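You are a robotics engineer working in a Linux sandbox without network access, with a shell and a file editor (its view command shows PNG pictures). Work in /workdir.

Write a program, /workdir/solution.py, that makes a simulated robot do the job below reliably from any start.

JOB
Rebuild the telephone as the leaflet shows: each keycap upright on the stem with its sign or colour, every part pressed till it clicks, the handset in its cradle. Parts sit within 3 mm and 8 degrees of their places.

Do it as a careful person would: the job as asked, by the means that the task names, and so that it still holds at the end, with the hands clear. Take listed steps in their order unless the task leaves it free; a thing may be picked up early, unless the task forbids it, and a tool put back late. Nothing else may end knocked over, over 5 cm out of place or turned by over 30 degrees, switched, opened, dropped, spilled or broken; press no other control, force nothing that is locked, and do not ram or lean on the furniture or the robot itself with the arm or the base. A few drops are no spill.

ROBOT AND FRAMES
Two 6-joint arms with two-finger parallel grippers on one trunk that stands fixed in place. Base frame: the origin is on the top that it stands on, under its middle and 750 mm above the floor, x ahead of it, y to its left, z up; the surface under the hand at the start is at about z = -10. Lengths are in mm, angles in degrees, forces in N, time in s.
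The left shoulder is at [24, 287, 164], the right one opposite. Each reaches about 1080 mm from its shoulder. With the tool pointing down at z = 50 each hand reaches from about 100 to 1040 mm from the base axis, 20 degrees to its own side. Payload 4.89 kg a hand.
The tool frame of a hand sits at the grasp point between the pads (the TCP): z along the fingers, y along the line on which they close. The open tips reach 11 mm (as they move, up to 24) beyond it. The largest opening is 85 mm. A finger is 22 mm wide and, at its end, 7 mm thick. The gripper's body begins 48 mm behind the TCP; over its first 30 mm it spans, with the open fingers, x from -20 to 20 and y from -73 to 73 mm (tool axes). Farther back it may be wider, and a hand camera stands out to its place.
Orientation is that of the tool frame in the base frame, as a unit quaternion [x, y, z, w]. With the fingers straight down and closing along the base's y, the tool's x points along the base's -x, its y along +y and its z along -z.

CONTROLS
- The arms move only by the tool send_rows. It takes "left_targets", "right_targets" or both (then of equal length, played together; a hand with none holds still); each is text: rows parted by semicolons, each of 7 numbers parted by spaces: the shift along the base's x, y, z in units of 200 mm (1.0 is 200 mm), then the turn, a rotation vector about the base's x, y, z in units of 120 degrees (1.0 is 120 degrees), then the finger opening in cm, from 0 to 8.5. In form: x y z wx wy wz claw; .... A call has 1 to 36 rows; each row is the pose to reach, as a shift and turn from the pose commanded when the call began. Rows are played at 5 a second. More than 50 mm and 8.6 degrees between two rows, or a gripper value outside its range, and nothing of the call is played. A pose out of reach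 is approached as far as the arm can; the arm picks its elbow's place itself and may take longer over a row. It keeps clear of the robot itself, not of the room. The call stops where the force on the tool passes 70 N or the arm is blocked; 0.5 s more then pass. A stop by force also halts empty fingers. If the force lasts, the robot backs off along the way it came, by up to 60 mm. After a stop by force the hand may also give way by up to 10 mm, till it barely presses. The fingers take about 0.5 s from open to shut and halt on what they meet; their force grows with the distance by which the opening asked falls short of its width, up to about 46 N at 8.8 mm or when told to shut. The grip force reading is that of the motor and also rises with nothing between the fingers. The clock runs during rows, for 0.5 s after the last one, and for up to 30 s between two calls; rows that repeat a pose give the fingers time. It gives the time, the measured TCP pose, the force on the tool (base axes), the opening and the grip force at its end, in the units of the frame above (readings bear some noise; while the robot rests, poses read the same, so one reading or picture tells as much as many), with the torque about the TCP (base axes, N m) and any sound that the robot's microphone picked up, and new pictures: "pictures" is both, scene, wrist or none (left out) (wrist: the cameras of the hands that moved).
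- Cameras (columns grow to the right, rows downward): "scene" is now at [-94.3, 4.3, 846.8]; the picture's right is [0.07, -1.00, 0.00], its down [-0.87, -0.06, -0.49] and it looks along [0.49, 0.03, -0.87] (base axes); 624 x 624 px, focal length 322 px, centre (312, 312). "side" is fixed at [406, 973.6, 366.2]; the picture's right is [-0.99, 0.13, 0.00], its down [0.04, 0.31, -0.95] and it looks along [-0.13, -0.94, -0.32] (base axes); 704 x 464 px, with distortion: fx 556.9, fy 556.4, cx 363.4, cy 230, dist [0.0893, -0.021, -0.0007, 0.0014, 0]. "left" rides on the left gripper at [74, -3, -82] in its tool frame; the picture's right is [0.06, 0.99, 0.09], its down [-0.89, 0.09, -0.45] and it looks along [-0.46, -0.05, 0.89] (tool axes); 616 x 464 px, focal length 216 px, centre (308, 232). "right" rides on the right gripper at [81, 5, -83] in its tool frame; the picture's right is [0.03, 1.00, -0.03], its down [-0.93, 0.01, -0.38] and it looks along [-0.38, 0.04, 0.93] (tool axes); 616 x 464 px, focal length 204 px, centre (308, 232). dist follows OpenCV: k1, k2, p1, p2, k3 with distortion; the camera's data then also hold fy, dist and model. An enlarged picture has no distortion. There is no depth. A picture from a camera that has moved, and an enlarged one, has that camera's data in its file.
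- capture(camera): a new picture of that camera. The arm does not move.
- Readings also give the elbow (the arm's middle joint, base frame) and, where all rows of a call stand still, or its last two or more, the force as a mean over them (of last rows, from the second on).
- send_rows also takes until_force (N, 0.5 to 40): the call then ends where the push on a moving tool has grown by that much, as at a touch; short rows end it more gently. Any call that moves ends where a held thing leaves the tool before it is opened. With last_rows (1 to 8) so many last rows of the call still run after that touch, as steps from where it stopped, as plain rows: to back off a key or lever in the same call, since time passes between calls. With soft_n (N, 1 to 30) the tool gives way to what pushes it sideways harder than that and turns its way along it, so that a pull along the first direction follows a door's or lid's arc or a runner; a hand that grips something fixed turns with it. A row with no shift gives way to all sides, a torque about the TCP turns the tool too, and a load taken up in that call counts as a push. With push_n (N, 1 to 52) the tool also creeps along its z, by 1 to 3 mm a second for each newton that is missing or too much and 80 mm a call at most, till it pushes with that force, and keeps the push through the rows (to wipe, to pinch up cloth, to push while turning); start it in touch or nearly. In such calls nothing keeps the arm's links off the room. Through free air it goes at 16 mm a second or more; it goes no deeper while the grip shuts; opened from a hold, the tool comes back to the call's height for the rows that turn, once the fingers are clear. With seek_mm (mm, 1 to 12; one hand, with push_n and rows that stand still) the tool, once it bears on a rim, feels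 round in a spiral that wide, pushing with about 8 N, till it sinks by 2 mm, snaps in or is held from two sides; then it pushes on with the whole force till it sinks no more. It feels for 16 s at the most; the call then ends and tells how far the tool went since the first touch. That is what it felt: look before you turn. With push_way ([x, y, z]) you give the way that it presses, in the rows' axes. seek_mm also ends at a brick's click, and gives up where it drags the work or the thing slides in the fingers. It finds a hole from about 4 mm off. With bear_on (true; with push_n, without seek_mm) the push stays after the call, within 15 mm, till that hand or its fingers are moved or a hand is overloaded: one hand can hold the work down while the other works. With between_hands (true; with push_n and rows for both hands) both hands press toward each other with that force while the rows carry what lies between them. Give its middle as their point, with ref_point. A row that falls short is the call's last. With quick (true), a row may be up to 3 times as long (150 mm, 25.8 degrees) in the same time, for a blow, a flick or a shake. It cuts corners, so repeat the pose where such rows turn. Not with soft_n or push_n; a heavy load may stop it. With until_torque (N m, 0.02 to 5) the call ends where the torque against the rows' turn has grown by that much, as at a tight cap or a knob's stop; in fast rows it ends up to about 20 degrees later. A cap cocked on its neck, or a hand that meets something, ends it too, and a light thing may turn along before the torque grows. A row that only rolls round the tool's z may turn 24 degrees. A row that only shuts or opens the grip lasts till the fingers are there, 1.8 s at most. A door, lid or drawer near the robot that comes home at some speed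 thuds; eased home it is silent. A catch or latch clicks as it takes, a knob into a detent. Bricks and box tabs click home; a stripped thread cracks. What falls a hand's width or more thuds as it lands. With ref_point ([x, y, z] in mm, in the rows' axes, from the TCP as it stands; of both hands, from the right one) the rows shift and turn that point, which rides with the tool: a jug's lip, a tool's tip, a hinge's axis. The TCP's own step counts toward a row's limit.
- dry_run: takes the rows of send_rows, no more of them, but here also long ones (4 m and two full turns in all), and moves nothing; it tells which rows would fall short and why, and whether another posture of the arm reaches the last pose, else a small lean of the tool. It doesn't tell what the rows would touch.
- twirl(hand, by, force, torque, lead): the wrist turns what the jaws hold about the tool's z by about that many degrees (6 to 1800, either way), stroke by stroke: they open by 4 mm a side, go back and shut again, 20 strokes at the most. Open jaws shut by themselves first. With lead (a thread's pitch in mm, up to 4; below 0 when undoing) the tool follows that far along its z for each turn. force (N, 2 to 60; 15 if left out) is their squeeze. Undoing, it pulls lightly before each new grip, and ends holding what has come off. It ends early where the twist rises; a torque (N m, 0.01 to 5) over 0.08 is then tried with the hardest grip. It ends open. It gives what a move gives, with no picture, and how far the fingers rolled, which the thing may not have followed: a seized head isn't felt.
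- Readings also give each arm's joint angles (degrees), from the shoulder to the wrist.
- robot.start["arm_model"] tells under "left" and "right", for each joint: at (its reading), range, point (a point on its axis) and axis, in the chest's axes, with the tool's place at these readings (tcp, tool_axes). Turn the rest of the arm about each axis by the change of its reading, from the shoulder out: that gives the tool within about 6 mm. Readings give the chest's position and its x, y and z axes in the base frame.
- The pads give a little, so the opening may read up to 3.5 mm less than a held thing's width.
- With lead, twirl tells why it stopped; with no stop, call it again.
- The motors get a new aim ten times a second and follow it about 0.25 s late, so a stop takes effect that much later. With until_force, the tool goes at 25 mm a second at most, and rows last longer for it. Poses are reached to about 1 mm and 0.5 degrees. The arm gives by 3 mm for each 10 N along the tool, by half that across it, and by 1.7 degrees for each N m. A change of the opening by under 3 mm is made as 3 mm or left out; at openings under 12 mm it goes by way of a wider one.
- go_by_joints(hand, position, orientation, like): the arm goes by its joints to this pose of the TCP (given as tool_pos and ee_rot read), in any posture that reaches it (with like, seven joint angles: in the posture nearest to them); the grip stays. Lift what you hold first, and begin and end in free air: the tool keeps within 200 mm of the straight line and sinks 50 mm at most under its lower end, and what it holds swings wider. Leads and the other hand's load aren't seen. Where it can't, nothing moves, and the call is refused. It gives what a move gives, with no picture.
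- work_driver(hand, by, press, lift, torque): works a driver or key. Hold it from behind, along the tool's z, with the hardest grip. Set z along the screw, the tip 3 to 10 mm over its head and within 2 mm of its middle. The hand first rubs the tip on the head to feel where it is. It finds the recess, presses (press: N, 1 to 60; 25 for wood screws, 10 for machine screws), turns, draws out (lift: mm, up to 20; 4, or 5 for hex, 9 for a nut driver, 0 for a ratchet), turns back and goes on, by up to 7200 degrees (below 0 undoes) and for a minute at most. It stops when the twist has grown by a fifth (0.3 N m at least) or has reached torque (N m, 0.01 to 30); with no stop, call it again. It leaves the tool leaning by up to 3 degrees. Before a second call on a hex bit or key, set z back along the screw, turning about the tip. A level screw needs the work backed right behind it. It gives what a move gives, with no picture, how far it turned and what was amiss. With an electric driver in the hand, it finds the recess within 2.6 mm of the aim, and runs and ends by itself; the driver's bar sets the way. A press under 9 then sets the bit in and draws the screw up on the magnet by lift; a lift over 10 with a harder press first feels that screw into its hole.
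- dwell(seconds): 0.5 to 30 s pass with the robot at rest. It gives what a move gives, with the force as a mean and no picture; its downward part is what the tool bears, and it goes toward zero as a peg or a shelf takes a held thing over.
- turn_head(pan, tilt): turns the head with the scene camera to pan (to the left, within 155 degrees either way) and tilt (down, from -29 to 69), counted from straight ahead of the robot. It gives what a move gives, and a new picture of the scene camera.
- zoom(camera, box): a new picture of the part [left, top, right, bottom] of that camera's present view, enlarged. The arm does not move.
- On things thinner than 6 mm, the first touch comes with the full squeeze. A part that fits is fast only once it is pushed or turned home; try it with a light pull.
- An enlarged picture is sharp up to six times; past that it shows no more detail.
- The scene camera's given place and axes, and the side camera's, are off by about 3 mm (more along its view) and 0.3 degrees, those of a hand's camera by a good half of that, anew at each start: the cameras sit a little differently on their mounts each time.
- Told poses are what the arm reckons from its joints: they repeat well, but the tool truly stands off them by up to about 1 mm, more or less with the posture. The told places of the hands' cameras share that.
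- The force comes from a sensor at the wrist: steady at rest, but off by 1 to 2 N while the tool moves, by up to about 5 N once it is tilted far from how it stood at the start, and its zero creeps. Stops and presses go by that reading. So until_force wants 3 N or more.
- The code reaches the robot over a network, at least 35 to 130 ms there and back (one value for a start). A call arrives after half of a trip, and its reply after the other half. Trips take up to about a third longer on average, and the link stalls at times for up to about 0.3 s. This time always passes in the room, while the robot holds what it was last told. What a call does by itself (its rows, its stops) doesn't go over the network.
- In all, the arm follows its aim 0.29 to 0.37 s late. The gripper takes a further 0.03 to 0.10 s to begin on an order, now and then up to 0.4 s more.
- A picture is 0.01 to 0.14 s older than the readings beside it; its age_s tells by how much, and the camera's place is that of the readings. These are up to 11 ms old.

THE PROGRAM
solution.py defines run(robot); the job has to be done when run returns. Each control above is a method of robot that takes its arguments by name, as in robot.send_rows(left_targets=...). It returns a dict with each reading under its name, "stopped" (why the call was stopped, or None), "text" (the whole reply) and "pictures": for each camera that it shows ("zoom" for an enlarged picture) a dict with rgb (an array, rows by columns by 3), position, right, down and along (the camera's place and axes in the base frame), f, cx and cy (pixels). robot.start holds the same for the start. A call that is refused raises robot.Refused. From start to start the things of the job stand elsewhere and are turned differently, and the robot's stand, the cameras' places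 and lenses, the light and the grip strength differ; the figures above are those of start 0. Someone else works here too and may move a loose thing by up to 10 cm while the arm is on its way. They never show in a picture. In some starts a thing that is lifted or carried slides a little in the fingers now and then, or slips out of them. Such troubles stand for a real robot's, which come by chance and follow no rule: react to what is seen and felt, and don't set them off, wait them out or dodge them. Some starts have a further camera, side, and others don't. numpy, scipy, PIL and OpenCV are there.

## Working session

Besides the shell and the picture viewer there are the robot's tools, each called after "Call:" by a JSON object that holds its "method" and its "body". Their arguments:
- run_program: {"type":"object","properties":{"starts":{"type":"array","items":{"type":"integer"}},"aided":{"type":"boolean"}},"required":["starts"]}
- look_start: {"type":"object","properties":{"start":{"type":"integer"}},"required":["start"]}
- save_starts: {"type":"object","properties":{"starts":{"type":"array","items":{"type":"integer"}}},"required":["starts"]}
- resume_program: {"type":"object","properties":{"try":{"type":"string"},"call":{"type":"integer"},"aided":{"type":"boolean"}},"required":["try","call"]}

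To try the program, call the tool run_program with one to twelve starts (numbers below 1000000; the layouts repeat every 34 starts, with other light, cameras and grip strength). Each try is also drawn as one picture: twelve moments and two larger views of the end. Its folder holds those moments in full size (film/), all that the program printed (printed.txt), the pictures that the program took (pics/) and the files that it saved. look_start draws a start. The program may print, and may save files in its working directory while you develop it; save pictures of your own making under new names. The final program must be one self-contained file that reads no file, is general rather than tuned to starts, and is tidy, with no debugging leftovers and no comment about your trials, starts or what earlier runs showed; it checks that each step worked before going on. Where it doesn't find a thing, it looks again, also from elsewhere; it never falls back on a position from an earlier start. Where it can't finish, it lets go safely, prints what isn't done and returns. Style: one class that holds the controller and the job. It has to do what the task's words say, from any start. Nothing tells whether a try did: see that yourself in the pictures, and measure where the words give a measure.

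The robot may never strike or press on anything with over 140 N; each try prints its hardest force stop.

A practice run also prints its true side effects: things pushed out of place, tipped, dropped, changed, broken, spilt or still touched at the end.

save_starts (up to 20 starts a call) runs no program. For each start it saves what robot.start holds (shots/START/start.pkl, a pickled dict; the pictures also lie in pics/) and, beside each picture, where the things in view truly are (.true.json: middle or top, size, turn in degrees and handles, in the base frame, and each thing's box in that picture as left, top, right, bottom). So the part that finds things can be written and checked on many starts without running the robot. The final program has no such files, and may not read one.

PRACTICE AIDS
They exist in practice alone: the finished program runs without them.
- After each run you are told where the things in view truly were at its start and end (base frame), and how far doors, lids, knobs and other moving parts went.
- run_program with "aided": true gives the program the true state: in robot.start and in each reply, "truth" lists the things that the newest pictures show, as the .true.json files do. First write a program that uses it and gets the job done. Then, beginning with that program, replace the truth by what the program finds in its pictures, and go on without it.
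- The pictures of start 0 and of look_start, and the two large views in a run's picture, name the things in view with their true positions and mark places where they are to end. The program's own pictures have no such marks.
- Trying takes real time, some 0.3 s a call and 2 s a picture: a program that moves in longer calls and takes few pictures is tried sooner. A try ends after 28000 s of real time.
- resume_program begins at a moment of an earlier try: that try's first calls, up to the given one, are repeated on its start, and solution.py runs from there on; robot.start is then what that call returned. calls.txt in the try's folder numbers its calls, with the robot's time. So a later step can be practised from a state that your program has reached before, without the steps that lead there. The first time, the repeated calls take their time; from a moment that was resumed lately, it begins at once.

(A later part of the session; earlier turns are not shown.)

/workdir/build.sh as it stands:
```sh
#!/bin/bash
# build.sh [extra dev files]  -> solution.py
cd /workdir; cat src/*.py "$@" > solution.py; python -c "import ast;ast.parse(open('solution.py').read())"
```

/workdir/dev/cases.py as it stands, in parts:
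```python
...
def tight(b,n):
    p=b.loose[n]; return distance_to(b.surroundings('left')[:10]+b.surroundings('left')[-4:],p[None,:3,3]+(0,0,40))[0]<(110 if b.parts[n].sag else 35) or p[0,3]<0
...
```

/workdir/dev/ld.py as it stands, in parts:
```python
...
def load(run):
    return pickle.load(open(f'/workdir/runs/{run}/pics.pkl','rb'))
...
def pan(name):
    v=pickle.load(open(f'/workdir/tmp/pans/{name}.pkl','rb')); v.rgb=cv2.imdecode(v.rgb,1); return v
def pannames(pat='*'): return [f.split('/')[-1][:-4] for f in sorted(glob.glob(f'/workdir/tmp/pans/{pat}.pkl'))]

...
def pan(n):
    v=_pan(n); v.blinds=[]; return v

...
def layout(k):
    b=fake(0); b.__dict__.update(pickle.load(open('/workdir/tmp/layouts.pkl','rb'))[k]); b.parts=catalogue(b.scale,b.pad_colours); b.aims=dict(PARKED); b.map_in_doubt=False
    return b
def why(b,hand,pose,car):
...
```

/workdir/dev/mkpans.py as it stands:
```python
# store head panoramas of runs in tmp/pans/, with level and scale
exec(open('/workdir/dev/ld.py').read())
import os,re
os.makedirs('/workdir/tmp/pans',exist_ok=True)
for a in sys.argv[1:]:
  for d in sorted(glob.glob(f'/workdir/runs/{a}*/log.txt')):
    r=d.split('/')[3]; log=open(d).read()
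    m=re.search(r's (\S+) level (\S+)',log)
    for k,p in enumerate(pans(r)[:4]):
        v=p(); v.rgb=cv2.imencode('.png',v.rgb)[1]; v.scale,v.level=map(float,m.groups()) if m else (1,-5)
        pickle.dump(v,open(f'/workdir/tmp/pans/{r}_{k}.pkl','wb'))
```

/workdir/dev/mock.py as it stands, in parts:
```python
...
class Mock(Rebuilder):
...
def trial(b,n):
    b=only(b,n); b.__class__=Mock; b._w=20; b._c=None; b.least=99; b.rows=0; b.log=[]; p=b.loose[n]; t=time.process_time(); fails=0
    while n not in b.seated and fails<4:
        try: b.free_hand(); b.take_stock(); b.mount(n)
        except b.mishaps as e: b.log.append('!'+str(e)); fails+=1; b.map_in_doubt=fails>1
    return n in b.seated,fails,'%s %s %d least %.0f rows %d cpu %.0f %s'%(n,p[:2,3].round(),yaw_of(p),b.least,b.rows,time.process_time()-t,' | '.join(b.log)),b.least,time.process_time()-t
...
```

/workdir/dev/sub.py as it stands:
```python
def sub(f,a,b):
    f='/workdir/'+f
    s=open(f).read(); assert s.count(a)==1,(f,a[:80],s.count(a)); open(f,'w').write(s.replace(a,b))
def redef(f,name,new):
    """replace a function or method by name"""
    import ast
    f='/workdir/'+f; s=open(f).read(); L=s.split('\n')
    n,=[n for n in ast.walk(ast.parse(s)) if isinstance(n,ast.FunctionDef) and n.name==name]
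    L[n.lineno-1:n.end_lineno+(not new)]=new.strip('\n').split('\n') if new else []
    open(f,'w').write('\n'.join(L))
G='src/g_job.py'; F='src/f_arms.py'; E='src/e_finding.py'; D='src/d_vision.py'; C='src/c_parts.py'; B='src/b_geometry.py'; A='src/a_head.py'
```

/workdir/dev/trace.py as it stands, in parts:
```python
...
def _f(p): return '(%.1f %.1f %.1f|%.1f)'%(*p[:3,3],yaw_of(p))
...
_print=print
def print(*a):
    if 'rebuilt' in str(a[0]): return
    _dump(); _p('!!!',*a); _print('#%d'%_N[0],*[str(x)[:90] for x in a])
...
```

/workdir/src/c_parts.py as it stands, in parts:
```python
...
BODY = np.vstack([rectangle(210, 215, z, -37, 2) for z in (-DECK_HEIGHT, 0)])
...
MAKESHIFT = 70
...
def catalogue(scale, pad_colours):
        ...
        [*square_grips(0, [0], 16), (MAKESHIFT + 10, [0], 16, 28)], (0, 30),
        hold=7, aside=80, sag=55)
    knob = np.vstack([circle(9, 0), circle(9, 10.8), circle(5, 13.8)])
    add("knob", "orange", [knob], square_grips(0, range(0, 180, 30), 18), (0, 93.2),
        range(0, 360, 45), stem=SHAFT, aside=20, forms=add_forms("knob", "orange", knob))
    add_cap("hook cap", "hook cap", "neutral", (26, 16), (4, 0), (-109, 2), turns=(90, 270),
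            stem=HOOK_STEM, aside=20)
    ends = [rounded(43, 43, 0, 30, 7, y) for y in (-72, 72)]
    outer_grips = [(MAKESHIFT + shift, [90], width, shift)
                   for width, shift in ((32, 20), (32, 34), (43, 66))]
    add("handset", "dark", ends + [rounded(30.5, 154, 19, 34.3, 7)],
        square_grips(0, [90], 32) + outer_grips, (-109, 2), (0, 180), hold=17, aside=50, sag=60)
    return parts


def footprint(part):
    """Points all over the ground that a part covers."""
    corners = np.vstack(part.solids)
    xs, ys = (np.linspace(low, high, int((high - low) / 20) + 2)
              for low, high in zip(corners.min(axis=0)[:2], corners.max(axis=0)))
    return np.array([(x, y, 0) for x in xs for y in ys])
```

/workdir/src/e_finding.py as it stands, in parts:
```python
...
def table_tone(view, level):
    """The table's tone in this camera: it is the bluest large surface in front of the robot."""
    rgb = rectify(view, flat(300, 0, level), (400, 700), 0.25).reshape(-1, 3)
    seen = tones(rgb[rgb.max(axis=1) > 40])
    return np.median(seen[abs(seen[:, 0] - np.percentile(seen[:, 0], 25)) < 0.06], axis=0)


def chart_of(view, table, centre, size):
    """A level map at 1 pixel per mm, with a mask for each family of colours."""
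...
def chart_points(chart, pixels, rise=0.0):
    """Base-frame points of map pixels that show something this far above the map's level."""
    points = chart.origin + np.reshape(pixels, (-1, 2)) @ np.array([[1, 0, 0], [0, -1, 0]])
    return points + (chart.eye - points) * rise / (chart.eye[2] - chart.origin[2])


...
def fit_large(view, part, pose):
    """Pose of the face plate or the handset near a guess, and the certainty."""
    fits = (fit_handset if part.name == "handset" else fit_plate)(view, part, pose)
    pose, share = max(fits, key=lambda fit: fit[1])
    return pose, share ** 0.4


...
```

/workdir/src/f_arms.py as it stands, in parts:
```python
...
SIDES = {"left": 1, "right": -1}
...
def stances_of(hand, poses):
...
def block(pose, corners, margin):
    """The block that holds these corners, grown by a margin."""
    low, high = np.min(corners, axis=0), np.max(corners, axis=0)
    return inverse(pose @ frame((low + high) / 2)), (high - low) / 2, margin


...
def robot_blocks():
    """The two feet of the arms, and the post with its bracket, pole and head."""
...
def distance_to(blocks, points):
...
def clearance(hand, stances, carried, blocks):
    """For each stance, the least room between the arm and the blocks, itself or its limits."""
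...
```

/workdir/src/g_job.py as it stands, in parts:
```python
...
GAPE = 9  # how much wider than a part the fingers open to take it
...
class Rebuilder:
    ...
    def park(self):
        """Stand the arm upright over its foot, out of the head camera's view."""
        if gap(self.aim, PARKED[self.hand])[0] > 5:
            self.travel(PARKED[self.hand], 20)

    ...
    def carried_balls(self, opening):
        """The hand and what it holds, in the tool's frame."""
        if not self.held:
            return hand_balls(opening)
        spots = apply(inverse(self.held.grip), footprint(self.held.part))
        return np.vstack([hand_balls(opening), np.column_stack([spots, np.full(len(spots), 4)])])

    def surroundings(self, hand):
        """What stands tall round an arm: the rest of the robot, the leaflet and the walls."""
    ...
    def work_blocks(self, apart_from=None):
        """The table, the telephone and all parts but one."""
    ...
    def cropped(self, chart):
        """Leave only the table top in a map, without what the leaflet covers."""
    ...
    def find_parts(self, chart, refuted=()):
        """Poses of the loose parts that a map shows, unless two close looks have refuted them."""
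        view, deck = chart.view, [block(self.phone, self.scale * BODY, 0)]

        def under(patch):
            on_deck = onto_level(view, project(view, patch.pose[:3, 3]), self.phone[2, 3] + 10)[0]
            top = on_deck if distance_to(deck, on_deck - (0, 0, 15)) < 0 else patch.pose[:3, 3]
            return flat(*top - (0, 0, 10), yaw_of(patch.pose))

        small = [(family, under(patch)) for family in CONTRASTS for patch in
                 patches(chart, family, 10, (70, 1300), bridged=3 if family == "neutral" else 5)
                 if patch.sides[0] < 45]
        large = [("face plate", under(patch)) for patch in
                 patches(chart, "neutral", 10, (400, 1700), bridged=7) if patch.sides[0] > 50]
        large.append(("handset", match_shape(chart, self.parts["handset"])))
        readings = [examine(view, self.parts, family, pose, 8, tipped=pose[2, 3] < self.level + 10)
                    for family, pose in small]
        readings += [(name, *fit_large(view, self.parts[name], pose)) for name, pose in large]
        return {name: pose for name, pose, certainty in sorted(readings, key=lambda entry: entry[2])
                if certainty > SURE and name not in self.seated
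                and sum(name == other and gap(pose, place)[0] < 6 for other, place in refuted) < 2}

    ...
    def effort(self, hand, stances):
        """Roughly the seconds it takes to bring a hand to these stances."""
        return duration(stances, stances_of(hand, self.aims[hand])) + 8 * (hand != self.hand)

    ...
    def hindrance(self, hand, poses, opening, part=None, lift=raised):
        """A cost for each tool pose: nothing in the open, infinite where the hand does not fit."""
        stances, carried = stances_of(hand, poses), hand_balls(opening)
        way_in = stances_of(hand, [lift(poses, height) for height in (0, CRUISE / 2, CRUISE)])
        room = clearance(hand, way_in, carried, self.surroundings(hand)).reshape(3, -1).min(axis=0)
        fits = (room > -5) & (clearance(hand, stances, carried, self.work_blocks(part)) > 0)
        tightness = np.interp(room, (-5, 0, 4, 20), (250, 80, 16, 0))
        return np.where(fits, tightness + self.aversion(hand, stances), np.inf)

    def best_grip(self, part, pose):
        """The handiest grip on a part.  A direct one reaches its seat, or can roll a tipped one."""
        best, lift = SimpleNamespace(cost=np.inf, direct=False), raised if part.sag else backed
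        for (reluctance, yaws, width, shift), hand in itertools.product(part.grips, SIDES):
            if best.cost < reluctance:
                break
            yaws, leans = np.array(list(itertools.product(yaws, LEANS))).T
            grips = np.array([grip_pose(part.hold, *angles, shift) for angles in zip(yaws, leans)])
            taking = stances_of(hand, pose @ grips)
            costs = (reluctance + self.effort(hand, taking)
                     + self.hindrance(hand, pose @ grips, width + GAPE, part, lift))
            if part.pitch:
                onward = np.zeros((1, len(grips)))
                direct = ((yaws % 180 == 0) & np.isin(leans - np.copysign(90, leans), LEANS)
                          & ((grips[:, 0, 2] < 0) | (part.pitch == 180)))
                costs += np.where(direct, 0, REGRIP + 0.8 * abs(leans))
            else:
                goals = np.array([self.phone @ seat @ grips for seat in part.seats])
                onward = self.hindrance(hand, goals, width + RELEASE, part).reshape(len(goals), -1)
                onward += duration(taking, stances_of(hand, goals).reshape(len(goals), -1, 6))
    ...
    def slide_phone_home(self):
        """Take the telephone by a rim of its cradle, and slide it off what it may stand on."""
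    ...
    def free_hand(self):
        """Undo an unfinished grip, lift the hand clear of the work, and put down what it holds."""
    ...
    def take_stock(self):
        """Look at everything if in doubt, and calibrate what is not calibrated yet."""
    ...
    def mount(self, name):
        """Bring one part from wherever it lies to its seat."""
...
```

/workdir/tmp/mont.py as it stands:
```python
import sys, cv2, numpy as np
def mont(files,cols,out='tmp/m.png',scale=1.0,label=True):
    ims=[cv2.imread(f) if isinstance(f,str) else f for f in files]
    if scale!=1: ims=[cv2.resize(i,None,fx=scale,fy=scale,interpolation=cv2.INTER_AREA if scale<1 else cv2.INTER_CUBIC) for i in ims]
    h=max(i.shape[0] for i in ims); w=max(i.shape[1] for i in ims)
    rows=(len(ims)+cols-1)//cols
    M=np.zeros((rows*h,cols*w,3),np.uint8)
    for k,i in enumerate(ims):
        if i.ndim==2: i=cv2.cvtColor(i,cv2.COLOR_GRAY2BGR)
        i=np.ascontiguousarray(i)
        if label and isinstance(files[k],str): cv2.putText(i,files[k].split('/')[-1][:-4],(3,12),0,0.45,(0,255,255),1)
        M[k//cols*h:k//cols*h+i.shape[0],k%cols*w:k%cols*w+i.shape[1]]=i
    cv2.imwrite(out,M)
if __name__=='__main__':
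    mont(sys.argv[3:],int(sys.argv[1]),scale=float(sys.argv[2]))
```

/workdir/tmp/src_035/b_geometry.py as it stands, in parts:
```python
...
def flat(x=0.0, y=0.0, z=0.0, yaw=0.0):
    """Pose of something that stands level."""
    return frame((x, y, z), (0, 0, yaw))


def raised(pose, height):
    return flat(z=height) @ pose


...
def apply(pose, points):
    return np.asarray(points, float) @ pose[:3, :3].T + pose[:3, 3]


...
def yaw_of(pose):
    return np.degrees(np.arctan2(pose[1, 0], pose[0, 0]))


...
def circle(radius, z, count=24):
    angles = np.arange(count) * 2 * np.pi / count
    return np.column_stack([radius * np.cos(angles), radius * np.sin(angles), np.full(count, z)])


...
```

```bash
cd /workdir && export OMP_NUM_THREADS=1 OPENBLAS_NUM_THREADS=1 && cp -r src tmp/src_038 && cat > tmp/e1.py <<'EOF'
exec(open('dev/sub.py').read())
redef(E,'match_shape','''
def match_shape(chart, part):
    """Likely poses of a large dark part: where its outline is dark within and bare without."""
    dark, bare = (cv2.resize(np.float32(mask), None, fx=0.25, fy=0.25, interpolation=cv2.INTER_AREA)
                  for mask in (chart.masks["dark"] | chart.masks["other"], chart.masks["table"]))
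    yaws, scores = range(0, 180, 6), []
    for yaw in yaws:
        shape = np.zeros((61, 61), np.float32)
        for solid in part.solids:
            corners = apply(flat(yaw=yaw), solid)[:, :2] * (4, -4) + 480
            cv2.fillConvexPoly(shape, cv2.convexHull(np.int32(corners)), 1, shift=4)
        ring = cv2.dilate(shape, np.ones((9, 9))) - cv2.dilate(shape, np.ones((5, 5)))
        within, without = (
            cv2.filter2D(mask, -1, kernel / kernel.sum(), borderType=cv2.BORDER_CONSTANT)
            for mask, kernel in ((dark, shape), (bare, ring)))
        scores.append(within ** 4 * without)
    best, turns = np.max(scores, axis=0), np.take(yaws, np.argmax(scores, axis=0))
    peaks = (best == ndimage.maximum_filter(best, 41)) & (best > 0.6 * best.max())
    points = chart_points(chart, 4 * np.argwhere(peaks)[:, ::-1] + 1.5, 0.6 * part.height)
    return [flat(x, y, chart.origin[2], yaw) for (x, y, _), yaw in zip(points, turns[peaks])]
''')
EOF
python tmp/e1.py; cat > tmp/q23.py <<'EOF'
exec(open('/workdir/dev/ld.py').read())
ns=pannames()[int(sys.argv[1])::2]
LY=pickle.load(open('/workdir/tmp/layouts.pkl','rb'))
for n in ns:
    k=int(n.split('start')[1].split('_')[0])%34
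    if int(n[:3])<33: continue
    b=layout(k); v=pan(n); hs=b.parts['handset']
    ch=b.cropped(chart_of(v, table_tone(v, v.level), (380, 0, v.level), (1000, 1800)))
    t=time.time(); out=[]
    for m in match_shape(ch,hs):
        p,c=fit_large(v,hs,m); out.append('(%.0f %.0f %.0f) %.2f'%(*p[:2,3],yaw_of(p),c))
    print(n,*out,'%.1fs'%(time.time()-t),flush=True)
EOF
grep -n SURE src/*.py | head -3; (python tmp/q23.py 0 > tmp/o0.txt &  python tmp/q23.py 1 > tmp/o1.txt; wait); sort tmp/o0.txt tmp/o1.txt | cut -c1-220
```

```text
src/a_head.py:22:SURE = 0.8
src/e_finding.py:253:    if readings[0][2] < SURE:
src/g_job.py:314:                if certainty > SURE and name not in self.seated
033_start68_0 (459 412 2) 0.90 (68 331 90) 0.70 0.7s
033_start68_1 (459 411 2) 0.91 (56 331 90) 0.74 0.7s
033_start68_2 (459 412 2) 0.92 (68 331 90) 0.68 0.7s
033_start71_0 (232 441 114) 0.94 (63 341 82) 0.56 (338 99 82) 0.66 (61 -323 90) 0.62 1.1s
033_start71_1 (232 441 114) 0.94 (63 337 90) 0.64 (336 100 84) 0.68 (43 -322 90) 0.62 1.0s
033_start71_2 (232 441 114) 0.95 (63 340 82) 0.53 (396 95 88) 0.64 (40 -326 97) 0.50 1.1s
033_start71_3 (232 441 114) 0.94 (63 340 82) 0.55 (414 96 88) 0.62 (42 -326 97) 0.50 1.1s
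033_start73_0 (418 348 170) 0.91 0.6s
033_start74_0 (255 315 108) 0.94 0.6s
033_start74_1 (255 315 108) 0.94 0.6s
033_start75_0 (243 356 170) 0.95 (58 336 98) 0.61 (55 -328 90) 0.65 0.9s
033_start76_0 (295 374 172) 0.92 (50 -330 97) 0.63 0.8s
033_start76_1 (295 374 172) 0.92 (51 -331 97) 0.65 0.8s
033_start79_0 (48 327 90) 0.64 (466 244 52) 0.91 0.8s
033_start79_1 (62 327 90) 0.62 (466 244 52) 0.91 0.8s
033_start79_2 (47 332 83) 0.57 (466 244 52) 0.90 0.8s
033_start84_0 (377 441 85) 0.92 0.6s
034_start71_0 (232 441 114) 0.94 (63 337 90) 0.63 (337 99 82) 0.67 (61 -322 90) 0.62 1.0s
034_start77_0 (318 385 100) 0.97 (50 326 82) 0.53 0.8s
034_start78_0 (197 303 119) 0.94 0.6s
034_start80_0 (56 329 90) 0.64 (56 329 90) 0.65 (303 205 90) 0.99 (58 -331 90) 0.65 (58 -331 90) 0.65 1.1s
034_start80_1 (56 329 90) 0.65 (56 329 90) 0.65 (304 206 90) 0.98 (58 -331 90) 0.64 (58 -331 90) 0.64 1.1s
035_start102_0 (454 405 3) 0.89 (51 325 90) 0.64 0.8s
035_start102_1 (454 405 3) 0.89 (51 325 90) 0.64 0.8s
035_start103_0 (469 363 13) 0.89 0.6s
035_start104_0 (258 583 136) 0.95 0.6s
035_start82_0 (179 301 96) 0.95 (271 -23 8) 0.54 (53 -324 90) 0.65 (59 -328 83) 0.53 1.1s
035_start83_0 (375 349 65) 0.91 (57 -324 90) 0.64 0.7s
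035_start85_0 (316 406 153) 0.96 0.6s
035_start86_0 (52 348 84) 0.58 (147 228 111) 0.94 0.8s
035_start87_0 (263 448 80) 0.87 0.6s
035_start87_1 (263 448 80) 0.87 0.6s
035_start87_2 (263 448 80) 0.87 0.6s
035_start87_3 (263 448 80) 0.87 0.6s
036_start20_0 (293 420 110) 0.94 (62 325 90) 0.72 (46 -345 90) 0.74 0.9s
036_start21_0 (190 432 170) 0.92 (51 341 90) 0.68 (323 173 98) 0.69 (52 -335 97) 0.66 1.0s
036_start21_1 (190 432 170) 0.92 (57 327 90) 0.67 (239 85 -6) 0.57 (48 -345 90) 0.69 (53 -334 97) 0.63 1.3s
036_start21_2 (190 432 170) 0.91 (57 327 90) 0.64 (239 85 -6) 0.63 (48 -331 90) 0.70 (48 -336 83) 0.64 1.3s
036_start21_3 (190 432 170) 0.92 (51 341 90) 0.66 (239 85 -6) 0.63 (48 -345 90) 0.71 (48 -345 90) 0.70 1.2s
036_start21_7 (190 432 170) 0.91 (77 330 83) 0.61 (240 86 -7) 0.59 (46 -335 97) 0.57 (48 -331 90) 0.69 1.4s
036_start22_0 (303 322 89) 0.95 (47 -331 90) 0.66 0.8s
036_start23_0 (294 437 9) 0.88 (49 -325 90) 0.62 0.9s
036_start23_1 (294 437 9) 0.88 (47 -329 97) 0.46 0.8s
036_start23_10 (294 437 9) 0.88 (63 332 82) 0.53 (49 -325 90) 0.61 1.0s
036_start23_11 (294 437 9) 0.88 (49 329 90) 0.63 (49 -325 90) 0.63 1.0s
036_start23_12 (294 437 9) 0.88 (48 333 83) 0.52 (49 -325 90) 0.62 1.0s
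036_start23_13 (294 437 9) 0.88 (48 333 83) 0.52 (49 -325 90) 0.61 1.0s
036_start23_14 (294 437 9) 0.88 (63 333 83) 0.51 (62 -329 97) 0.51 1.0s
036_start23_15 (294 437 9) 0.88 (49 329 90) 0.62 (49 -325 90) 0.62 1.0s
036_start23_16 (294 437 9) 0.88 (48 333 83) 0.48 (49 -325 90) 0.63 1.0s
036_start23_17 (294 437 9) 0.88 (63 333 83) 0.53 (49 -325 90) 0.62 0.9s
036_start23_18 (294 437 9) 0.88 (49 329 90) 0.63 (47 -328 97) 0.48 1.0s
036_start23_19 (294 437 9) 0.88 (49 329 90) 0.62 (49 -325 90) 0.62 1.0s
036_start23_2 (294 437 9) 0.88 (63 333 83) 0.53 (49 -325 90) 0.62 1.0s
036_start23_20 (294 437 9) 0.88 (63 333 83) 0.54 (49 -325 90) 0.62 1.0s
036_start23_21 (294 437 9) 0.88 (48 334 83) 0.53 (49 -325 90) 0.62 1.1s
036_start23_22 (294 437 9) 0.88 (63 333 83) 0.54 (49 -325 90) 0.61 1.1s
036_start23_23 (294 437 9) 0.88 (63 329 90) 0.62 (49 -325 90) 0.62 1.0s
036_start23_24 (294 437 9) 0.88 (63 333 83) 0.53 (49 -325 90) 0.62 1.0s
036_start23_25 (294 437 9) 0.88 (63 332 82) 0.51 (49 -325 90) 0.62 1.0s
036_start23_26 (294 437 9) 0.88 (63 333 82) 0.51 (49 -325 90) 0.62 1.1s
036_start23_27 (294 437 9) 0.88 (49 352 98) 0.54 (49 -325 90) 0.61 1.0s
036_start23_28 (294 437 9) 0.88 (48 333 83) 0.53 (49 -325 90) 0.62 1.1s
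036_start23_3 (294 437 9) 0.88 (63 333 83) 0.54 (49 -325 90) 0.62 1.0s
036_start23_4 (294 437 9) 0.88 (63 333 83) 0.54 (49 -325 90) 0.63 1.0s
036_start23_5 (294 437 9) 0.88 (68 352 82) 0.53 (49 -325 90) 0.62 1.0s
036_start23_6 (294 437 9) 0.88 (63 333 83) 0.53 (49 -325 90) 0.61 1.0s
036_start23_7 (294 437 9) 0.88 (63 329 90) 0.61 (49 -325 90) 0.62 1.0s
036_start23_8 (294 437 9) 0.88 (63 333 82) 0.54 (62 -330 97) 0.51 1.1s
036_start23_9 (294 437 9) 0.88 (63 333 83) 0.54 (49 -325 90) 0.62 0.9s
036_start24_0 (380 463 85) 0.88 (47 334 82) 0.54 (52 -331 82) 0.57 1.0s
036_start24_1 (380 463 85) 0.89 (47 331 90) 0.66 (52 -332 82) 0.57 0.9s
036_start24_2 (380 463 85) 0.89 (47 335 83) 0.56 (52 -331 82) 0.55 1.0s
036_start24_3 (380 463 85) 0.89 (47 334 83) 0.56 (51 -333 83) 0.58 1.0s
036_start24_8 (380 463 85) 0.90 (47 332 82) 0.53 (52 -333 83) 0.55 1.0s
036_start25_0 (344 484 80) 0.88 (53 334 90) 0.72 (54 -328 90) 0.73 1.0s
036_start25_1 (344 484 80) 0.87 (53 348 90) 0.72 (54 -328 90) 0.70 1.0s
036_start25_2 (344 484 80) 0.87 (53 334 90) 0.72 (54 -328 90) 0.75 1.0s
036_start25_3 (344 484 80) 0.87 (53 334 90) 0.73 (54 -331 83) 0.61 1.0s
036_start25_9 (344 484 80) 0.87 (53 334 90) 0.72 (54 -328 90) 0.72 1.0s
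036_start26_0 (119 309 86) 0.94 (276 10 89) 0.60 (-2 -8 89) 0.63 (45 -330 90) 0.62 1.2s
036_start26_1 (119 309 86) 0.95 (-2 -8 90) 0.64 (237 2 95) 0.61 (60 -333 98) 0.51 1.1s
036_start26_2 (119 309 86) 0.95 (-2 -8 90) 0.64 (237 1 99) 0.60 (45 -330 90) 0.62 1.1s
036_start26_3 (119 309 86) 0.95 (-2 -8 90) 0.64 (237 2 95) 0.62 (44 -333 98) 0.49 1.2s
036_start26_7 (119 309 86) 0.95 (-2 -8 90) 0.64 (237 1 99) 0.59 (60 -333 98) 0.53 1.1s
038_start21_0 (190 432 170) 0.92 (59 341 90) 0.65 (348 175 94) 0.71 (53 -331 89) 0.70 1.1s
038_start21_1 (190 432 170) 0.92 (63 327 90) 0.66 (242 63 15) 0.59 (53 -345 90) 0.68 1.1s
038_start23_0 (294 438 9) 0.88 (49 -326 90) 0.63 0.8s
038_start23_1 (294 438 9) 0.88 (49 329 90) 0.62 (49 -326 90) 0.62 1.0s
038_start23_2 (294 438 9) 0.88 (63 333 83) 0.53 (62 -329 97) 0.49 1.1s
038_start24_0 (380 463 85) 0.89 (47 353 84) 0.60 (52 -331 83) 0.56 1.0s
038_start25_0 (345 485 80) 0.89 (53 334 90) 0.72 (54 -328 90) 0.72 1.1s
038_start25_1 (345 485 80) 0.87 (53 336 82) 0.61 (54 -328 90) 0.76 1.0s
038_start26_0 (119 309 86) 0.95 (0 20 81) 0.62 (269 9 90) 0.60 (44 -333 97) 0.52 1.2s
038_start26_1 (119 309 86) 0.95 (0 20 81) 0.61 (263 2 91) 0.60 (59 -333 98) 0.53 1.2s
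038_start26_2 (119 309 86) 0.95 (-27 23 86) 0.66 (242 -1 99) 0.58 (59 -329 90) 0.63 1.2s
038_start26_3 (119 309 86) 0.96 (-1 21 86) 0.64 (270 -4 95) 0.65 (59 -329 90) 0.64 1.2s
```

```bash
cd /workdir && export OMP_NUM_THREADS=1 OPENBLAS_NUM_THREADS=1 && cat > tmp/e2.py <<'EOF'
exec(open('dev/sub.py').read())
sub(G,'''        large.append(("handset", match_shape(chart, self.parts["handset"])))
''','''        handset = self.parts["handset"]
        taken = robot_blocks() + [block(self.phone, self.scale * BODY, 25)]
        large += [("handset", pose) for pose in match_shape(chart, handset)
                  if distance_to(taken, apply(raised(pose, 16), footprint(handset))).min() > -35]
''')
sub(G,'np.interp(room, (-5, 0, 4, 20), (250, 80, 16, 0))','np.interp(room, (-5, 0, 10, 20), (250, 100, 20, 0))')
sub(G,'''            costs = (reluctance + self.effort(hand, taking)
                     + self.hindrance(hand, pose @ grips, width + GAPE, part, lift))
''','''            costs = (reluctance + self.effort(hand, taking)
                     + caution * self.hindrance(hand, pose @ grips, width + GAPE, part, lift))
''')
sub(G,'''        for (reluctance, yaws, width, shift), hand in itertools.product(part.grips, SIDES):
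''','''        caution = 1 + self.setbacks[part.name] / 2
        for (reluctance, yaws, width, shift), hand in itertools.product(part.grips, SIDES):
''')
sub(C,'(MAKESHIFT + shift, [90], width, shift)','(MAKESHIFT + shift / 3, [90], width, shift)')
EOF
python tmp/e2.py; cat dev/mock.py | head -90; ls dev
```

```text
exec(open('/workdir/dev/ld.py').read()); exec(open('/workdir/dev/cases.py').read())
class Mock(Rebuilder):
    def tool(s,hand=None): return s.aims[hand or s.hand]
    width=property(lambda s:s._w)
    def send(s,poses,opening=None,**k):
        if opening is not None: s.openings[s.hand]=opening; s._w=s._c.width if opening==0 and s._c else opening
        c=clearance(s.hand,stances_of(s.hand,poses),s.carried_balls(s._w),s.surroundings(s.hand)).min()
        s.least=min(s.least,c); s.rows+=len(poses); s.aims[s.hand]=poses[-1]
    def measure(s,part): return part.name
    def pick(s,c):
        s._c=c; s.log.append('%s c%.0f w%.0f l%.0f%s'%(c.hand[0],c.cost,c.width,np.degrees(np.arcsin(c.grip[2,0])),'D' if c.direct else '')); Rebuilder.pick(s,c); s._c=None
    def seen_grip(s): return s.held.grip
    def track_phone(s,p): pass
    def slip_on(s,goal,h): s.aims[s.hand]=goal; return True
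    def press(s,f): return True
    def height_over(s,p): return 0
    def take_stock(s): s.park() if s.map_in_doubt else 0; s.map_in_doubt=False
def trial(b,n):
    b=only(b,n); b.__class__=Mock; b._w=20; b._c=None; b.least=99; b.rows=0; b.log=[]; p=b.loose[n]; t=time.process_time(); fails=0
    while n not in b.seated and fails<4:
        try: b.free_hand(); b.take_stock(); b.mount(n)
        except b.mishaps as e: b.log.append('!'+str(e)); fails+=1; b.map_in_doubt=fails>1
    return n in b.seated,fails,'%s %s %d least %.0f rows %d cpu %.0f %s'%(n,p[:2,3].round(),yaw_of(p),b.least,b.rows,time.process_time()-t,' | '.join(b.log)),b.least,time.process_time()-t
if __name__=='__main__' and len(sys.argv)>2:
    N=Counter()
    for seed in range(int(sys.argv[1]),int(sys.argv[2])):
        b0=scene(seed)
        for n in list(b0.loose):
            if tight(b0,n):
                ok,fails,text,least,cpu=trial(scene(seed),n); N[ok,fails]+=1
                if fails or least<0 or cpu>15: print(seed,'OK ' if ok else 'BAD',text,flush=True)
    print(N)
big.py
cases.py
chk.py
dims.py
e1.py
e2.py
e3.py
e4.py
e5.py
e6.py
errs.py
feas.py
geo.py
hs.py
ins.py
last4.py
layouts.py
ld.py
lib0.py
mkpans.py
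mksigns.py
mock.py
probe.py
stress.py
sub.py
t_dry.py
t_fall.py
t_off.py
t_probe.py
t_probe2.py
t_probe3.py
t_probe4.py
t_seek.py
t_spots.py
t_tilt.py
t_tilt2.py
t_tip.py
trace.py
why.sh
```

```bash
cd /workdir && export OMP_NUM_THREADS=1 OPENBLAS_NUM_THREADS=1 && cat dev/cases.py | head -40; cat > tmp/q24.py <<'EOF'
sys_argv=__import__('sys').argv; half=int(sys_argv.pop())
exec(open('/workdir/dev/mock.py').read())
N=Counter()
for k in range(half,27,2):
    b0=layout(k)
    for n in list(b0.loose):
        if tight(b0,n) or n in('handset','face plate','knob','hook cap','*'):
            ok,fails,text,least,cpu=trial(layout(k),n); N[ok,fails]+=1
            if fails or least<10 or cpu>15 or '|' in text: print(k,'OK ' if ok else 'BAD',text,flush=True)
print(N)
EOF
(timeout 550 python tmp/q24.py 0 > tmp/o0.txt & timeout 550 python tmp/q24.py 1 > tmp/o1.txt; wait); sort -n tmp/o0.txt tmp/o1.txt | cut -c1-200
```

```text
# random layouts: things of one layout, robot stand of another
_L=pickle.load(open('/workdir/tmp/layouts.pkl','rb')); _F=fake(0); _C={}
import copy
def scene(seed):
    rng=np.random.default_rng(seed); i,j=rng.choice(sorted(_L),2); l=_L[i]
    T=flat(*rng.normal(0,(15,25)),0,0)@_L[j]['table'][0]@inverse(l['table'][0]); T[2,3]=0
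    b=copy.copy(_F); b.__dict__.update(l); b.aims=dict(PARKED); b.map_in_doubt=False; b.bad_stances=[]; b.seated={}; b.setbacks=Counter(); b.openings=dict(b.openings); b.reading=dict(b.reading)
    if i not in _C: _C[i]=catalogue(b.scale,b.pad_colours)
    b.parts=_C[i]; b.table=T@l['table'][0],l['table'][1]; b.leaflet=T@l['leaflet'][0],l['leaflet'][1]; b.phone=T@l['phone']; b.loose={}
    for n,p in l['loose'].items():
        if b.parts[n].pitch: continue
        large=b.parts[n].sag>0
        p=b.resting(T@p@flat(yaw=rng.uniform(-180,180) if n!='face plate' else 0)); F=apply(p,footprint(b.parts[n]))[:,:2] if large else p[None,:2,3]
        rf=min(norm(F-shoulder(h)[:2]).min() for h in SIDES); rp=norm(F).min()
        if rf>(78 if large else 104) and rp>72: b.loose[n]=p
    if 'handset' in b.loose:
        F=apply(b.loose['handset'],footprint(b.parts['handset'])+(0,0,1))
        if distance_to(b.surroundings('left')[-4:]+[block(b.phone,b.scale*BODY,0)],F).min()<12: del b.loose['handset']
        else:
            for n in list(b.loose):
                if not b.parts[n].sag and norm(F-b.loose[n][:3,3]).min()<30: del b.loose[n]
    return b
def tight(b,n):
    p=b.loose[n]; return distance_to(b.surroundings('left')[:10]+b.surroundings('left')[-4:],p[None,:3,3]+(0,0,40))[0]<(110 if b.parts[n].sag else 35) or p[0,3]<0
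def only(b,n):
    step=[k for k,s in enumerate(STEPS) if n in s][0]
    for s in STEPS[:step]:
        for m in s: b.loose.pop(m,None); b.seated[m]=b.parts[m].seats[0]
    return b
0 OK  2 [172. 412.] -174 least 5 rows 81 cpu 4 r c132 w14 l-15D
0 OK  face plate [ 436. -284.] -64 least 7 rows 61 cpu 0 l c2 w16 l-0D
Counter({(True, 0): 74, (False, 4): 4})
1 OK  * [ 96. 219.] 122 least 9 rows 60 cpu 0 r c5 w17 l-0D
1 OK  5 [105. 314.] 178 least 3 rows 61 cpu 4 r c107 w17 l-30D
1 OK  face plate [ 221. -441.] -163 least 6 rows 72 cpu 2 l c16 w15 l-15D
2 OK  6 [148. 338.] -111 least 8 rows 53 cpu 1 r c64 w17 l30D
2 OK  9 [192. 425.] 82 least 6 rows 72 cpu 2 r c29 w17 l-15D
2 OK  hook cap [279. 353.] 152 least 9 rows 53 cpu 1 r c1 w15 l-0D
3 OK  handset [232. 441.] 114 least -2 rows 84 cpu 2 l c28 w31 l30D
4 OK  handset [224. 366.] 89 least -9 rows 87 cpu 2 r c3 w33 l-0D
5 OK  4 [ 20. -76.] 130 least 7 rows 58 cpu 2 l c94 w13 l30D
5 OK  FOOD [512. 198.] 149 least 10 rows 82 cpu 2 l c71 w17 l-30D
5 OK  MAID [ 73. -40.] 106 least 8 rows 61 cpu 1 l c65 w13 l30D
5 OK  face plate [ 277. -287.] -81 least 8 rows 58 cpu 0 l c2 w15 l-0D
5 OK  knob [286. 361.] 0 least 9 rows 57 cpu 3 r c2 w17 l-0D
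6 OK  9 [ 139. -327.] 82 least 8 rows 76 cpu 2 l c87 w13 l30D
6 OK  face plate [ 360. -401.] 98 least 6 rows 78 cpu 2 l c10 w15 l-0D
6 OK  knob [126. 296.] 0 least 7 rows 67 cpu 3 r c15 w17 l-15D
7 OK  handset [243. 356.] 169 least 6 rows 80 cpu 1 r c2 w34 l-0D
7 OK  knob [ 352. -296.] 0 least 10 rows 53 cpu 3 l c2 w19 l-0D
8 OK  handset [295. 374.] 171 least 6 rows 79 cpu 1 r c2 w34 l-0D
9 OK  * [ 264. -293.] -170 least 7 rows 54 cpu 0 l c2 w18 l-0D
9 OK  FOOD [ 151. -356.] 42 least 6 rows 65 cpu 4 l c114 w14 l30D
9 OK  handset [318. 385.] 100 least 6 rows 80 cpu 1 r c2 w32 l-0D
10 OK  * [ 302. -313.] -10 least 6 rows 54 cpu 0 l c3 w19 l-0D
10 OK  5 [ 163. -335.] 108 least 7 rows 64 cpu 1 l c27 w19 l-15D
11 OK  hook cap [224. 213.] 42 least 5 rows 54 cpu 0 r c2 w16 l-0D
12 OK  knob [ 374. -397.] 0 least 7 rows 54 cpu 3 l c10 w18 l-0D
13 OK  * [77. 41.] -79 least 7 rows 44 cpu 1 l c68 w19 l-30D
13 OK  face plate [ 459. -333.] 86 least 7 rows 77 cpu 0 l c5 w17 l-0D
13 OK  handset [315. 358.] 123 least 8 rows 78 cpu 1 r c2 w34 l-0D
13 OK  hook cap [199. 209.] 41 least 8 rows 56 cpu 0 r c1 w17 l-0D
14 OK  face plate [ 406. -373.] 80 least 10 rows 66 cpu 0 l c4 w16 l-0D
14 OK  handset [179. 301.] 95 least 7 rows 83 cpu 2 r c13 w33 l-0D
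15 OK  DESK [ 30. -66.] 12 least 4 rows 59 cpu 3 r c100 w18 l-15D
17 OK  handset [316. 406.] 153 least 5 rows 82 cpu 1 r c3 w30 l-0D
17 OK  hook cap [ 62. 288.] 91 least 8 rows 58 cpu 1 r c15 w15 l-15D
18 OK  * [ 318. -347.] -67 least 10 rows 52 cpu 0 l c2 w18 l-0D
18 OK  DESK [78. 39.] -5 least 9 rows 51 cpu 1 l c55 w14 l30D
18 OK  handset [147. 228.] 111 least 5 rows 85 cpu 0 r c2 w33 l-0D
19 BAD 8 [  95. -320.] -38 least 0 rows 40 cpu 5 l c228 w17 l-30 | !matmul: Input operand 0 does not have enough dimensions (has 0, gufunc core with signature (n?,k),(k,m?)->(n?,m?) requires 1) | !mat
19 OK  knob [ 16. -81.] 0 least 10 rows 54 cpu 9 r c33 w17 l-15D
20 BAD * [188. 437.] -165 least 8 rows 47 cpu 4 l c186 w22 l60 | !matmul: Input operand 0 does not have enough dimensions (has 0, gufunc core with signature (n?,k),(k,m?)->(n?,m?) requires 1) | !matmu
20 OK  handset [293. 420.] 110 least 8 rows 87 cpu 2 r c5 w31 l-0D
21 BAD handset [190. 432.] 170 least 17 rows 56 cpu 3 l c163 w45 l45 | !matmul: Input operand 0 does not have enough dimensions (has 0, gufunc core with signature (n?,k),(k,m?)->(n?,m?) requires 1) | 
21 OK  face plate [ 452. -311.] -20 least 8 rows 63 cpu 0 l c3 w17 l-0D
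22 OK  7 [171. 384.] 31 least 1 rows 68 cpu 3 r c147 w19 l-30D
23 OK  6 [164. 381.] -18 least 4 rows 59 cpu 4 r c112 w14 l-30D
23 OK  face plate [ 260. -377.] -155 least 10 rows 65 cpu 1 l c2 w16 l-0D
23 OK  handset [294. 437.] 8 least 8 rows 82 cpu 1 r c15 w31 l-15D
25 BAD 0 [ 53. -54.] 78 least 9 rows 35 cpu 4 l c152 w24 l30 | !matmul: Input operand 0 does not have enough dimensions (has 0, gufunc core with signature (n?,k),(k,m?)->(n?,m?) requires 1) | !matmul:
25 BAD 8 [-79. -53.] 105 least 11 rows 39 cpu 22 !there is no free way | l c110 w15 l45 | !matmul: Input operand 0 does not have enough dimensions (has 0, gufunc core with signature (n?,k),(k,m?)->(n?
25 OK  face plate [ 252. -350.] -175 least 9 rows 66 cpu 0 l c3 w17 l-0DTraceback (most recent call last):
  File "/workdir/tmp/q24.py", line 8, in <module>
    ok,fails,text,least,cpu=trial(layout(k),n); N[ok,fails]+=1
                            ~~~~~^^^^^^^^^^^^^
  File "<string>", line 19, in trial
  File "<string>", line 26, in only
IndexError: list index out of range
```

```bash
cd /workdir && export OMP_NUM_THREADS=1 OPENBLAS_NUM_THREADS=1 && sed -i 's/b.aims=dict(PARKED); b.map_in_doubt=False$/b.aims=dict(PARKED); b.map_in_doubt=False; b.phone_home=b.phone/' dev/ld.py && sed -i "s/b.phone=T@l\['phone'\]; b.loose/b.phone=b.phone_home=T@l['phone']; b.loose/" dev/cases.py && cat > tmp/q25.py <<'EOF'
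exec(open('/workdir/dev/mock.py').read())
_s=Mock.send
def send(s,poses,opening=None,**k):
    _s(s,poses,opening,**k)
    c=clearance(s.hand,stances_of(s.hand,poses),s.carried_balls(s._w),s.surroundings(s.hand))
    if c.min()<0:
        import traceback
        print('   ',[f.name for f in traceback.extract_stack()[-5:-1]],c.argmin(),len(c),why(s,s.hand,poses[c.argmin()],s.carried_balls(s._w)),len(s.surroundings(s.hand)))
Mock.send=send
for k,n in [(4,'handset'),(3,'handset'),(19,'8'),(20,'*'),(21,'handset'),(25,'0'),(25,'8'),(26,'handset'),(26,'1')]:
    print(k,trial(layout(k),n)[2],flush=True)
EOF
python tmp/q25.py
```

```text
    ['pick', 'pick', 'lift', 'move'] 0 5 up4/b8 27 lo18/b1 77 tool93/b0 -9 own[45  7] 362 res 60 st [ 68. 789.  37.   0.   0. 111.] 35
4 handset [224. 366.] 89 least -9 rows 87 cpu 2 r c3 w33 l-0D
    ['pick', 'pick', 'lift', 'move'] 0 3 up0/b1 62 lo11/b1 77 tool89/b0 -2 own[47  0] 37 res 90 st [ 40. 275.  38.  29.   8. -13.] 35
3 handset [232. 441.] 114 least -2 rows 84 cpu 2 l c28 w31 l30D
19 8 [  95. -320.] -38 least 0 rows 113 cpu 5 l c228 w17 l-30 | l c3 w17 l-0D
20 * [188. 437.] -165 least 8 rows 119 cpu 4 l c186 w22 l60 | l c35 w14 l15D
21 handset [190. 432.] 170 least 13 rows 185 cpu 4 l c163 w45 l45 | l c15 w33 l15D
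25 0 [ 53. -54.] 78 least 9 rows 119 cpu 4 l c152 w24 l30 | l c5 w19 l-0D
25 8 [-79. -53.] 105 least 11 rows 130 cpu 22 !there is no free way | l c110 w15 l45 | l c4 w19 l-0D
26 handset [119. 309.] 85 least 2 rows 154 cpu 4 r c127 w42 l-0 | r c14 w31 l-15D
    ['pick', 'pick', 'set_fingers', 'move'] 0 2 up4/b8 32 lo18/b3 66 tool32/b2 -0 own[45  7] 322 res 84 st [-81. 654.  25. -15.   0.   2.] 35
26 1 [  45. -314.] -33 least -0 rows 105 cpu 5 l c242 w22 l-15 | l c2 w18 l-0D
```

```bash
cd /workdir && export OMP_NUM_THREADS=1 OPENBLAS_NUM_THREADS=1 && python - <<'EOF'
exec(open('dev/sub.py').read())
sub(G,'np.interp(room, (-5, 0, 10, 20), (250, 100, 20, 0))','np.interp(room, (-5, 0, 6, 20), (250, 80, 16, 0))')
EOF
sed -i "s/(4,'handset'),(3,'handset'),//" tmp/q25.py; python tmp/q25.py; cat dev/t_tip.py | head -30; ./build.sh dev/trace.py
```

```text
19 8 [  95. -320.] -38 least 0 rows 113 cpu 5 l c208 w17 l-30 | l c3 w17 l-0D
20 * [188. 437.] -165 least 4 rows 108 cpu 4 r c161 w22 l-30 | r c22 w17 l-15D
21 handset [190. 432.] 170 least 13 rows 185 cpu 4 l c163 w45 l45 | l c15 w33 l15D
25 0 [ 53. -54.] 78 least 4 rows 119 cpu 4 l c135 w19 l45 | l c4 w19 l-0D
25 8 [-79. -53.] 105 least 11 rows 130 cpu 23 !there is no free way | l c102 w15 l45 | l c4 w19 l-0D
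26 handset [119. 309.] 85 least 2 rows 154 cpu 4 r c127 w42 l-0 | r c12 w31 l-0D
    ['pick', 'pick', 'set_fingers', 'move'] 0 2 up4/b8 32 lo18/b3 66 tool32/b2 -0 own[45  7] 322 res 84 st [-81. 654.  25. -15.   0.   2.] 35
26 1 [  45. -314.] -33 least -0 rows 105 cpu 5 l c221 w22 l-15 | l c2 w18 l-0D

def _tip(b,name,yaws,times):
    """roll an upright part over on purpose"""
    part=b.parts[name]
    if name not in b.loose: return
    b.hover(b.loose[name][:3,3],150); b.measure(part); pose=b.loose.pop(name)@flat(yaw=yaws)
    solid=apply(flat(yaw=-yaws),part.solids[0])
    for k in range(times):
        size=np.ptp(solid,axis=0); solid=solid-solid.min(0)-size*(.5,.5,0)
        f=SimpleNamespace(**vars(b.parts[part.forms[2]])); f.name='x'+name; f.solids=[solid]; f.height=size[2]; f.colour='none'
        f.grips=[(0,[0,180],size[1],0)]; b.parts[f.name]=f; b.loose[f.name]=pose
        c,above=b.choose(f)
        if not c.direct: _print('cannot tip',name); return
        b.take_hand(c.hand); b.travel(above,c.width+GAPE); b.pick(c)
        solid=apply(frame(turn=(0,np.copysign(90,c.grip[0,2]),0)),solid)
        c.grip=rolled(f,c.grip); b.set_down(); pose=b.loose[f.name]
        b.hover(pose[:3,3],150); b._in='tipped %s %d %d %s'%(name.replace(' ','_'),yaws,k,' '.join('%.1f'%x for x in pose[:3,3])); b.close_up(apply(pose,(0,0,13)),50)
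def _main(b):
    b.take_stock()
    for a in (('knob',0,1),('hook cap',90,1),('DESK',90,2),('MAID',0,1),('FOOD',90,1),('2',0,1),('7',90,1)):
        try: _tip(b,*a)
        except b.mishaps as e: print(a,e); b.free_hand()
    b.map_in_doubt=True; _p('!!! tipping done'); b.rebuild()
```

Call:
{"method": "run_program", "body": {"starts": [25,26], "aided": true}}

```text
start 25: the program ran to its end; ended at 632 s after 384 calls; force stops 0; side effects: none; picture: runs/039_start25/film.png
truly, at the start (base frame, mm): telephone base middle [239.0, 69.0, 17.0], turned -97.0 degrees; washed handset middle [345.0, 479.0, 14.0], turned -100.0 degrees; one keycap middle [128.0, 334.0, 3.0], turned -176.0 degrees; two keycap middle [188.0, 377.0, 3.0], turned 177.0 degrees; three keycap middle [250.0, 215.0, 3.0], turned -50.0 degrees; four keycap middle [356.0, -97.0, 3.0], turned -165.0 degrees; five keycap middle [385.0, 71.0, 3.0], turned 17.0 degrees; six keycap middle [60.0, 123.0, 3.0], turned -167.0 degrees; seven keycap middle [121.0, 272.0, 3.0], turned -170.0 degrees; eight keycap middle [-77.0, -55.0, 3.0], turned 106.0 degrees; nine keycap middle [107.0, 201.0, 3.0], turned 92.0 degrees; star keycap middle [448.0, 267.0, 3.0], turned -35.0 degrees; zero keycap middle [54.0, -56.0, 3.0], turned 78.0 degrees; hash keycap middle [187.0, 318.0, 3.0], turned 165.0 degrees; help keycap middle [349.0, 246.0, 3.0], turned 74.0 degrees; reception keycap middle [-39.0, -215.0, 3.0], turned -171.0 degrees
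truly, at the end (base frame, mm): telephone base middle [237.0, 68.0, 17.0], turned -97.0 degrees; washed handset middle [248.0, 139.0, 46.0], turned -97.0 degrees; one keycap middle [235.0, 63.0, 36.0], turned -97.0 degrees; two keycap middle [231.0, 32.0, 36.0], turned -97.0 degrees; three keycap middle [227.0, 0.0, 36.0], turned -97.0 degrees; four keycap middle [210.0, 67.0, 36.0], turned -97.0 degrees; five keycap middle [206.0, 35.0, 36.0], turned -97.0 degrees; six keycap middle [201.0, 3.0, 36.0], turned -97.0 degrees; seven keycap middle [184.0, 70.0, 36.0], turned -98.0 degrees; eight keycap middle [180.0, 38.0, 36.0], turned -98.0 degrees; nine keycap middle [176.0, 6.0, 36.0], turned -98.0 degrees; star keycap middle [159.0, 73.0, 36.0], turned -97.0 degrees; zero keycap middle [155.0, 41.0, 36.0], turned -97.0 degrees; hash keycap middle [151.0, 10.0, 36.0], turned -98.0 degrees; help keycap middle [296.0, 66.0, 36.0], turned -97.0 degrees; reception keycap middle [292.0, 38.0, 36.0], turned -98.0 degrees
#275 8: there is no free way
seated 20 t=632 real=642 cpu=97

start 26: the program ran to its end; ended at 660 s after 409 calls; force stops 0; side effects: none; picture: runs/039_start26/film.png
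truly, at the start (base frame, mm): telephone base middle [270.0, -78.0, 17.0], turned -87.0 degrees; washed handset middle [125.0, 310.0, 14.0], turned -94.0 degrees; one keycap middle [48.0, -314.0, 3.0], turned -34.0 degrees; two keycap middle [120.0, -325.0, 3.0], turned -155.0 degrees; three keycap middle [230.0, -226.0, 3.0], turned 4.0 degrees; four keycap middle [288.0, 58.0, 3.0], turned -169.0 degrees; five keycap middle [37.0, 142.0, 3.0], turned -23.0 degrees; six keycap middle [154.0, -343.0, 3.0], turned -33.0 degrees; seven keycap middle [269.0, -242.0, 3.0], turned -108.0 degrees; eight keycap middle [271.0, 340.0, 3.0], turned -35.0 degrees; nine keycap middle [40.0, 194.0, 3.0], turned -42.0 degrees; star keycap middle [73.0, 6.0, 3.0], turned 103.0 degrees; zero keycap middle [375.0, 330.0, 3.0], turned 43.0 degrees; hash keycap middle [312.0, 172.0, 3.0], turned 164.0 degrees; help keycap middle [253.0, 133.0, 3.0], turned 80.0 degrees; reception keycap middle [45.0, -72.0, 3.0], turned 129.0 degrees
truly, at the end (base frame, mm): telephone base middle [267.0, -76.0, 17.0], turned -88.0 degrees; washed handset middle [265.0, -6.0, 45.0], turned -88.0 degrees; one keycap middle [265.0, -81.0, 35.0], turned -87.0 degrees; two keycap middle [266.0, -113.0, 35.0], turned -88.0 degrees; three keycap middle [268.0, -144.0, 35.0], turned -88.0 degrees; four keycap middle [240.0, -82.0, 35.0], turned -88.0 degrees; five keycap middle [242.0, -114.0, 35.0], turned -87.0 degrees; six keycap middle [243.0, -145.0, 35.0], turned -87.0 degrees; seven keycap middle [215.0, -83.0, 35.0], turned -88.0 degrees; eight keycap middle [217.0, -115.0, 35.0], turned -88.0 degrees; nine keycap middle [218.0, -146.0, 35.0], turned -88.0 degrees; star keycap middle [191.0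, -84.0, 35.0], turned -88.0 degrees; zero keycap middle [192.0, -115.0, 35.0], turned -88.0 degrees; hash keycap middle [193.0, -147.0, 35.0], turned -88.0 degrees; help keycap middle [323.0, -69.0, 35.0], turned -88.0 degrees; reception keycap middle [324.0, -97.0, 35.0], turned -88.0 degrees
#301 *: it has slid in the fingers
#381 handset: the arm fell short
seated 20 t=660 real=649 cpu=89
```

```bash
cd /workdir && export OMP_NUM_THREADS=1 OPENBLAS_NUM_THREADS=1 && grep -B6 -A14 '!!! handset' runs/039_start26/log.txt | grep -v ' pic ' | cut -c1-250; python dev/mkpans.py 039 >/dev/null; rm -rf runs/039*/pics; cat > dev/t_slide.py <<'EOF'

def _main(b):
    b.take_stock()
    home=b.phone_home=b.phone
    body=np.array([(x,y,0) for x in np.linspace(-142,68,12) for y in np.linspace(-105,110,12)])*b.scale
    blocks=b.surroundings('left')+b.work_blocks()[4:]
    def room(p): return distance_to(blocks,apply(raised(p,-25),body)).min()
    opts=[flat(*s)@home@flat(yaw=y) for s in circle(50,0,12) for y in (-15,15)]
    away=max(opts,key=room); _print('room',room(away),_f(home),_f(away))
    for goal in (away,home):
        b.phone_home=goal
        b.slide_phone_home(); b.free_hand(); b.take_stock(); _print('want',_f(goal),'got',_f(b.phone))
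    b.mount('HELP'); b.park()
EOF
./build.sh dev/trace.py dev/t_slide.py
```

```text
  > measure handset
      fit_large (125.7 309.3 -2.0|85.7) 0.966
  < approach right w 31.2 lean -30 cost 126.3 direct True
  > pick
      #381 t=599.6 r n=4 [136.1, 308.4, 90.1] F [-2.2, 0.7, 0.7] w 40.5   {'right hand out of reach, approached as far as the arm can': "row 1 (row 1: the arm would meet the robot's body; short by 7.0 mm and 0.0 degrees)"}
!!! handset: the arm fell short
  > mount handset
  > approach handset
      #382 t=603.6 r n=6 [189.9, 304.8, 102.9] F [-1.4, -0.1, 0.1] w 51.7   
  > measure handset
      fit_large (125.6 309.3 -2.0|85.9) 0.951
  < approach right w 41.9 lean -0 cost 127.3 direct False
  > pick
      #384 t=606.3 r n=4 [190.1, 305.2, 74.6] F [-1.7, 1.1, 1.0] w 51.7   
      #385 t=608.9 r n=9 [190.0, 305.0, 38.3] F [-1.7, 0.2, 1.0] w 51.7   
      #386 t=610.8 r n=2 [190.2, 304.9, 38.4] F [-1.8, -0.3, 0.8] w 42.8   
  > lift
      #387 t=613.5 r n=3 [189.9, 276.3, 39.9] F [-2.1, 0.1, 0.4] w 42.8   
      #388 t=615.2 r n=5 [189.9, 276.2, 163.6] F [-2.0, 0.0, -1.4] w 42.8   
```

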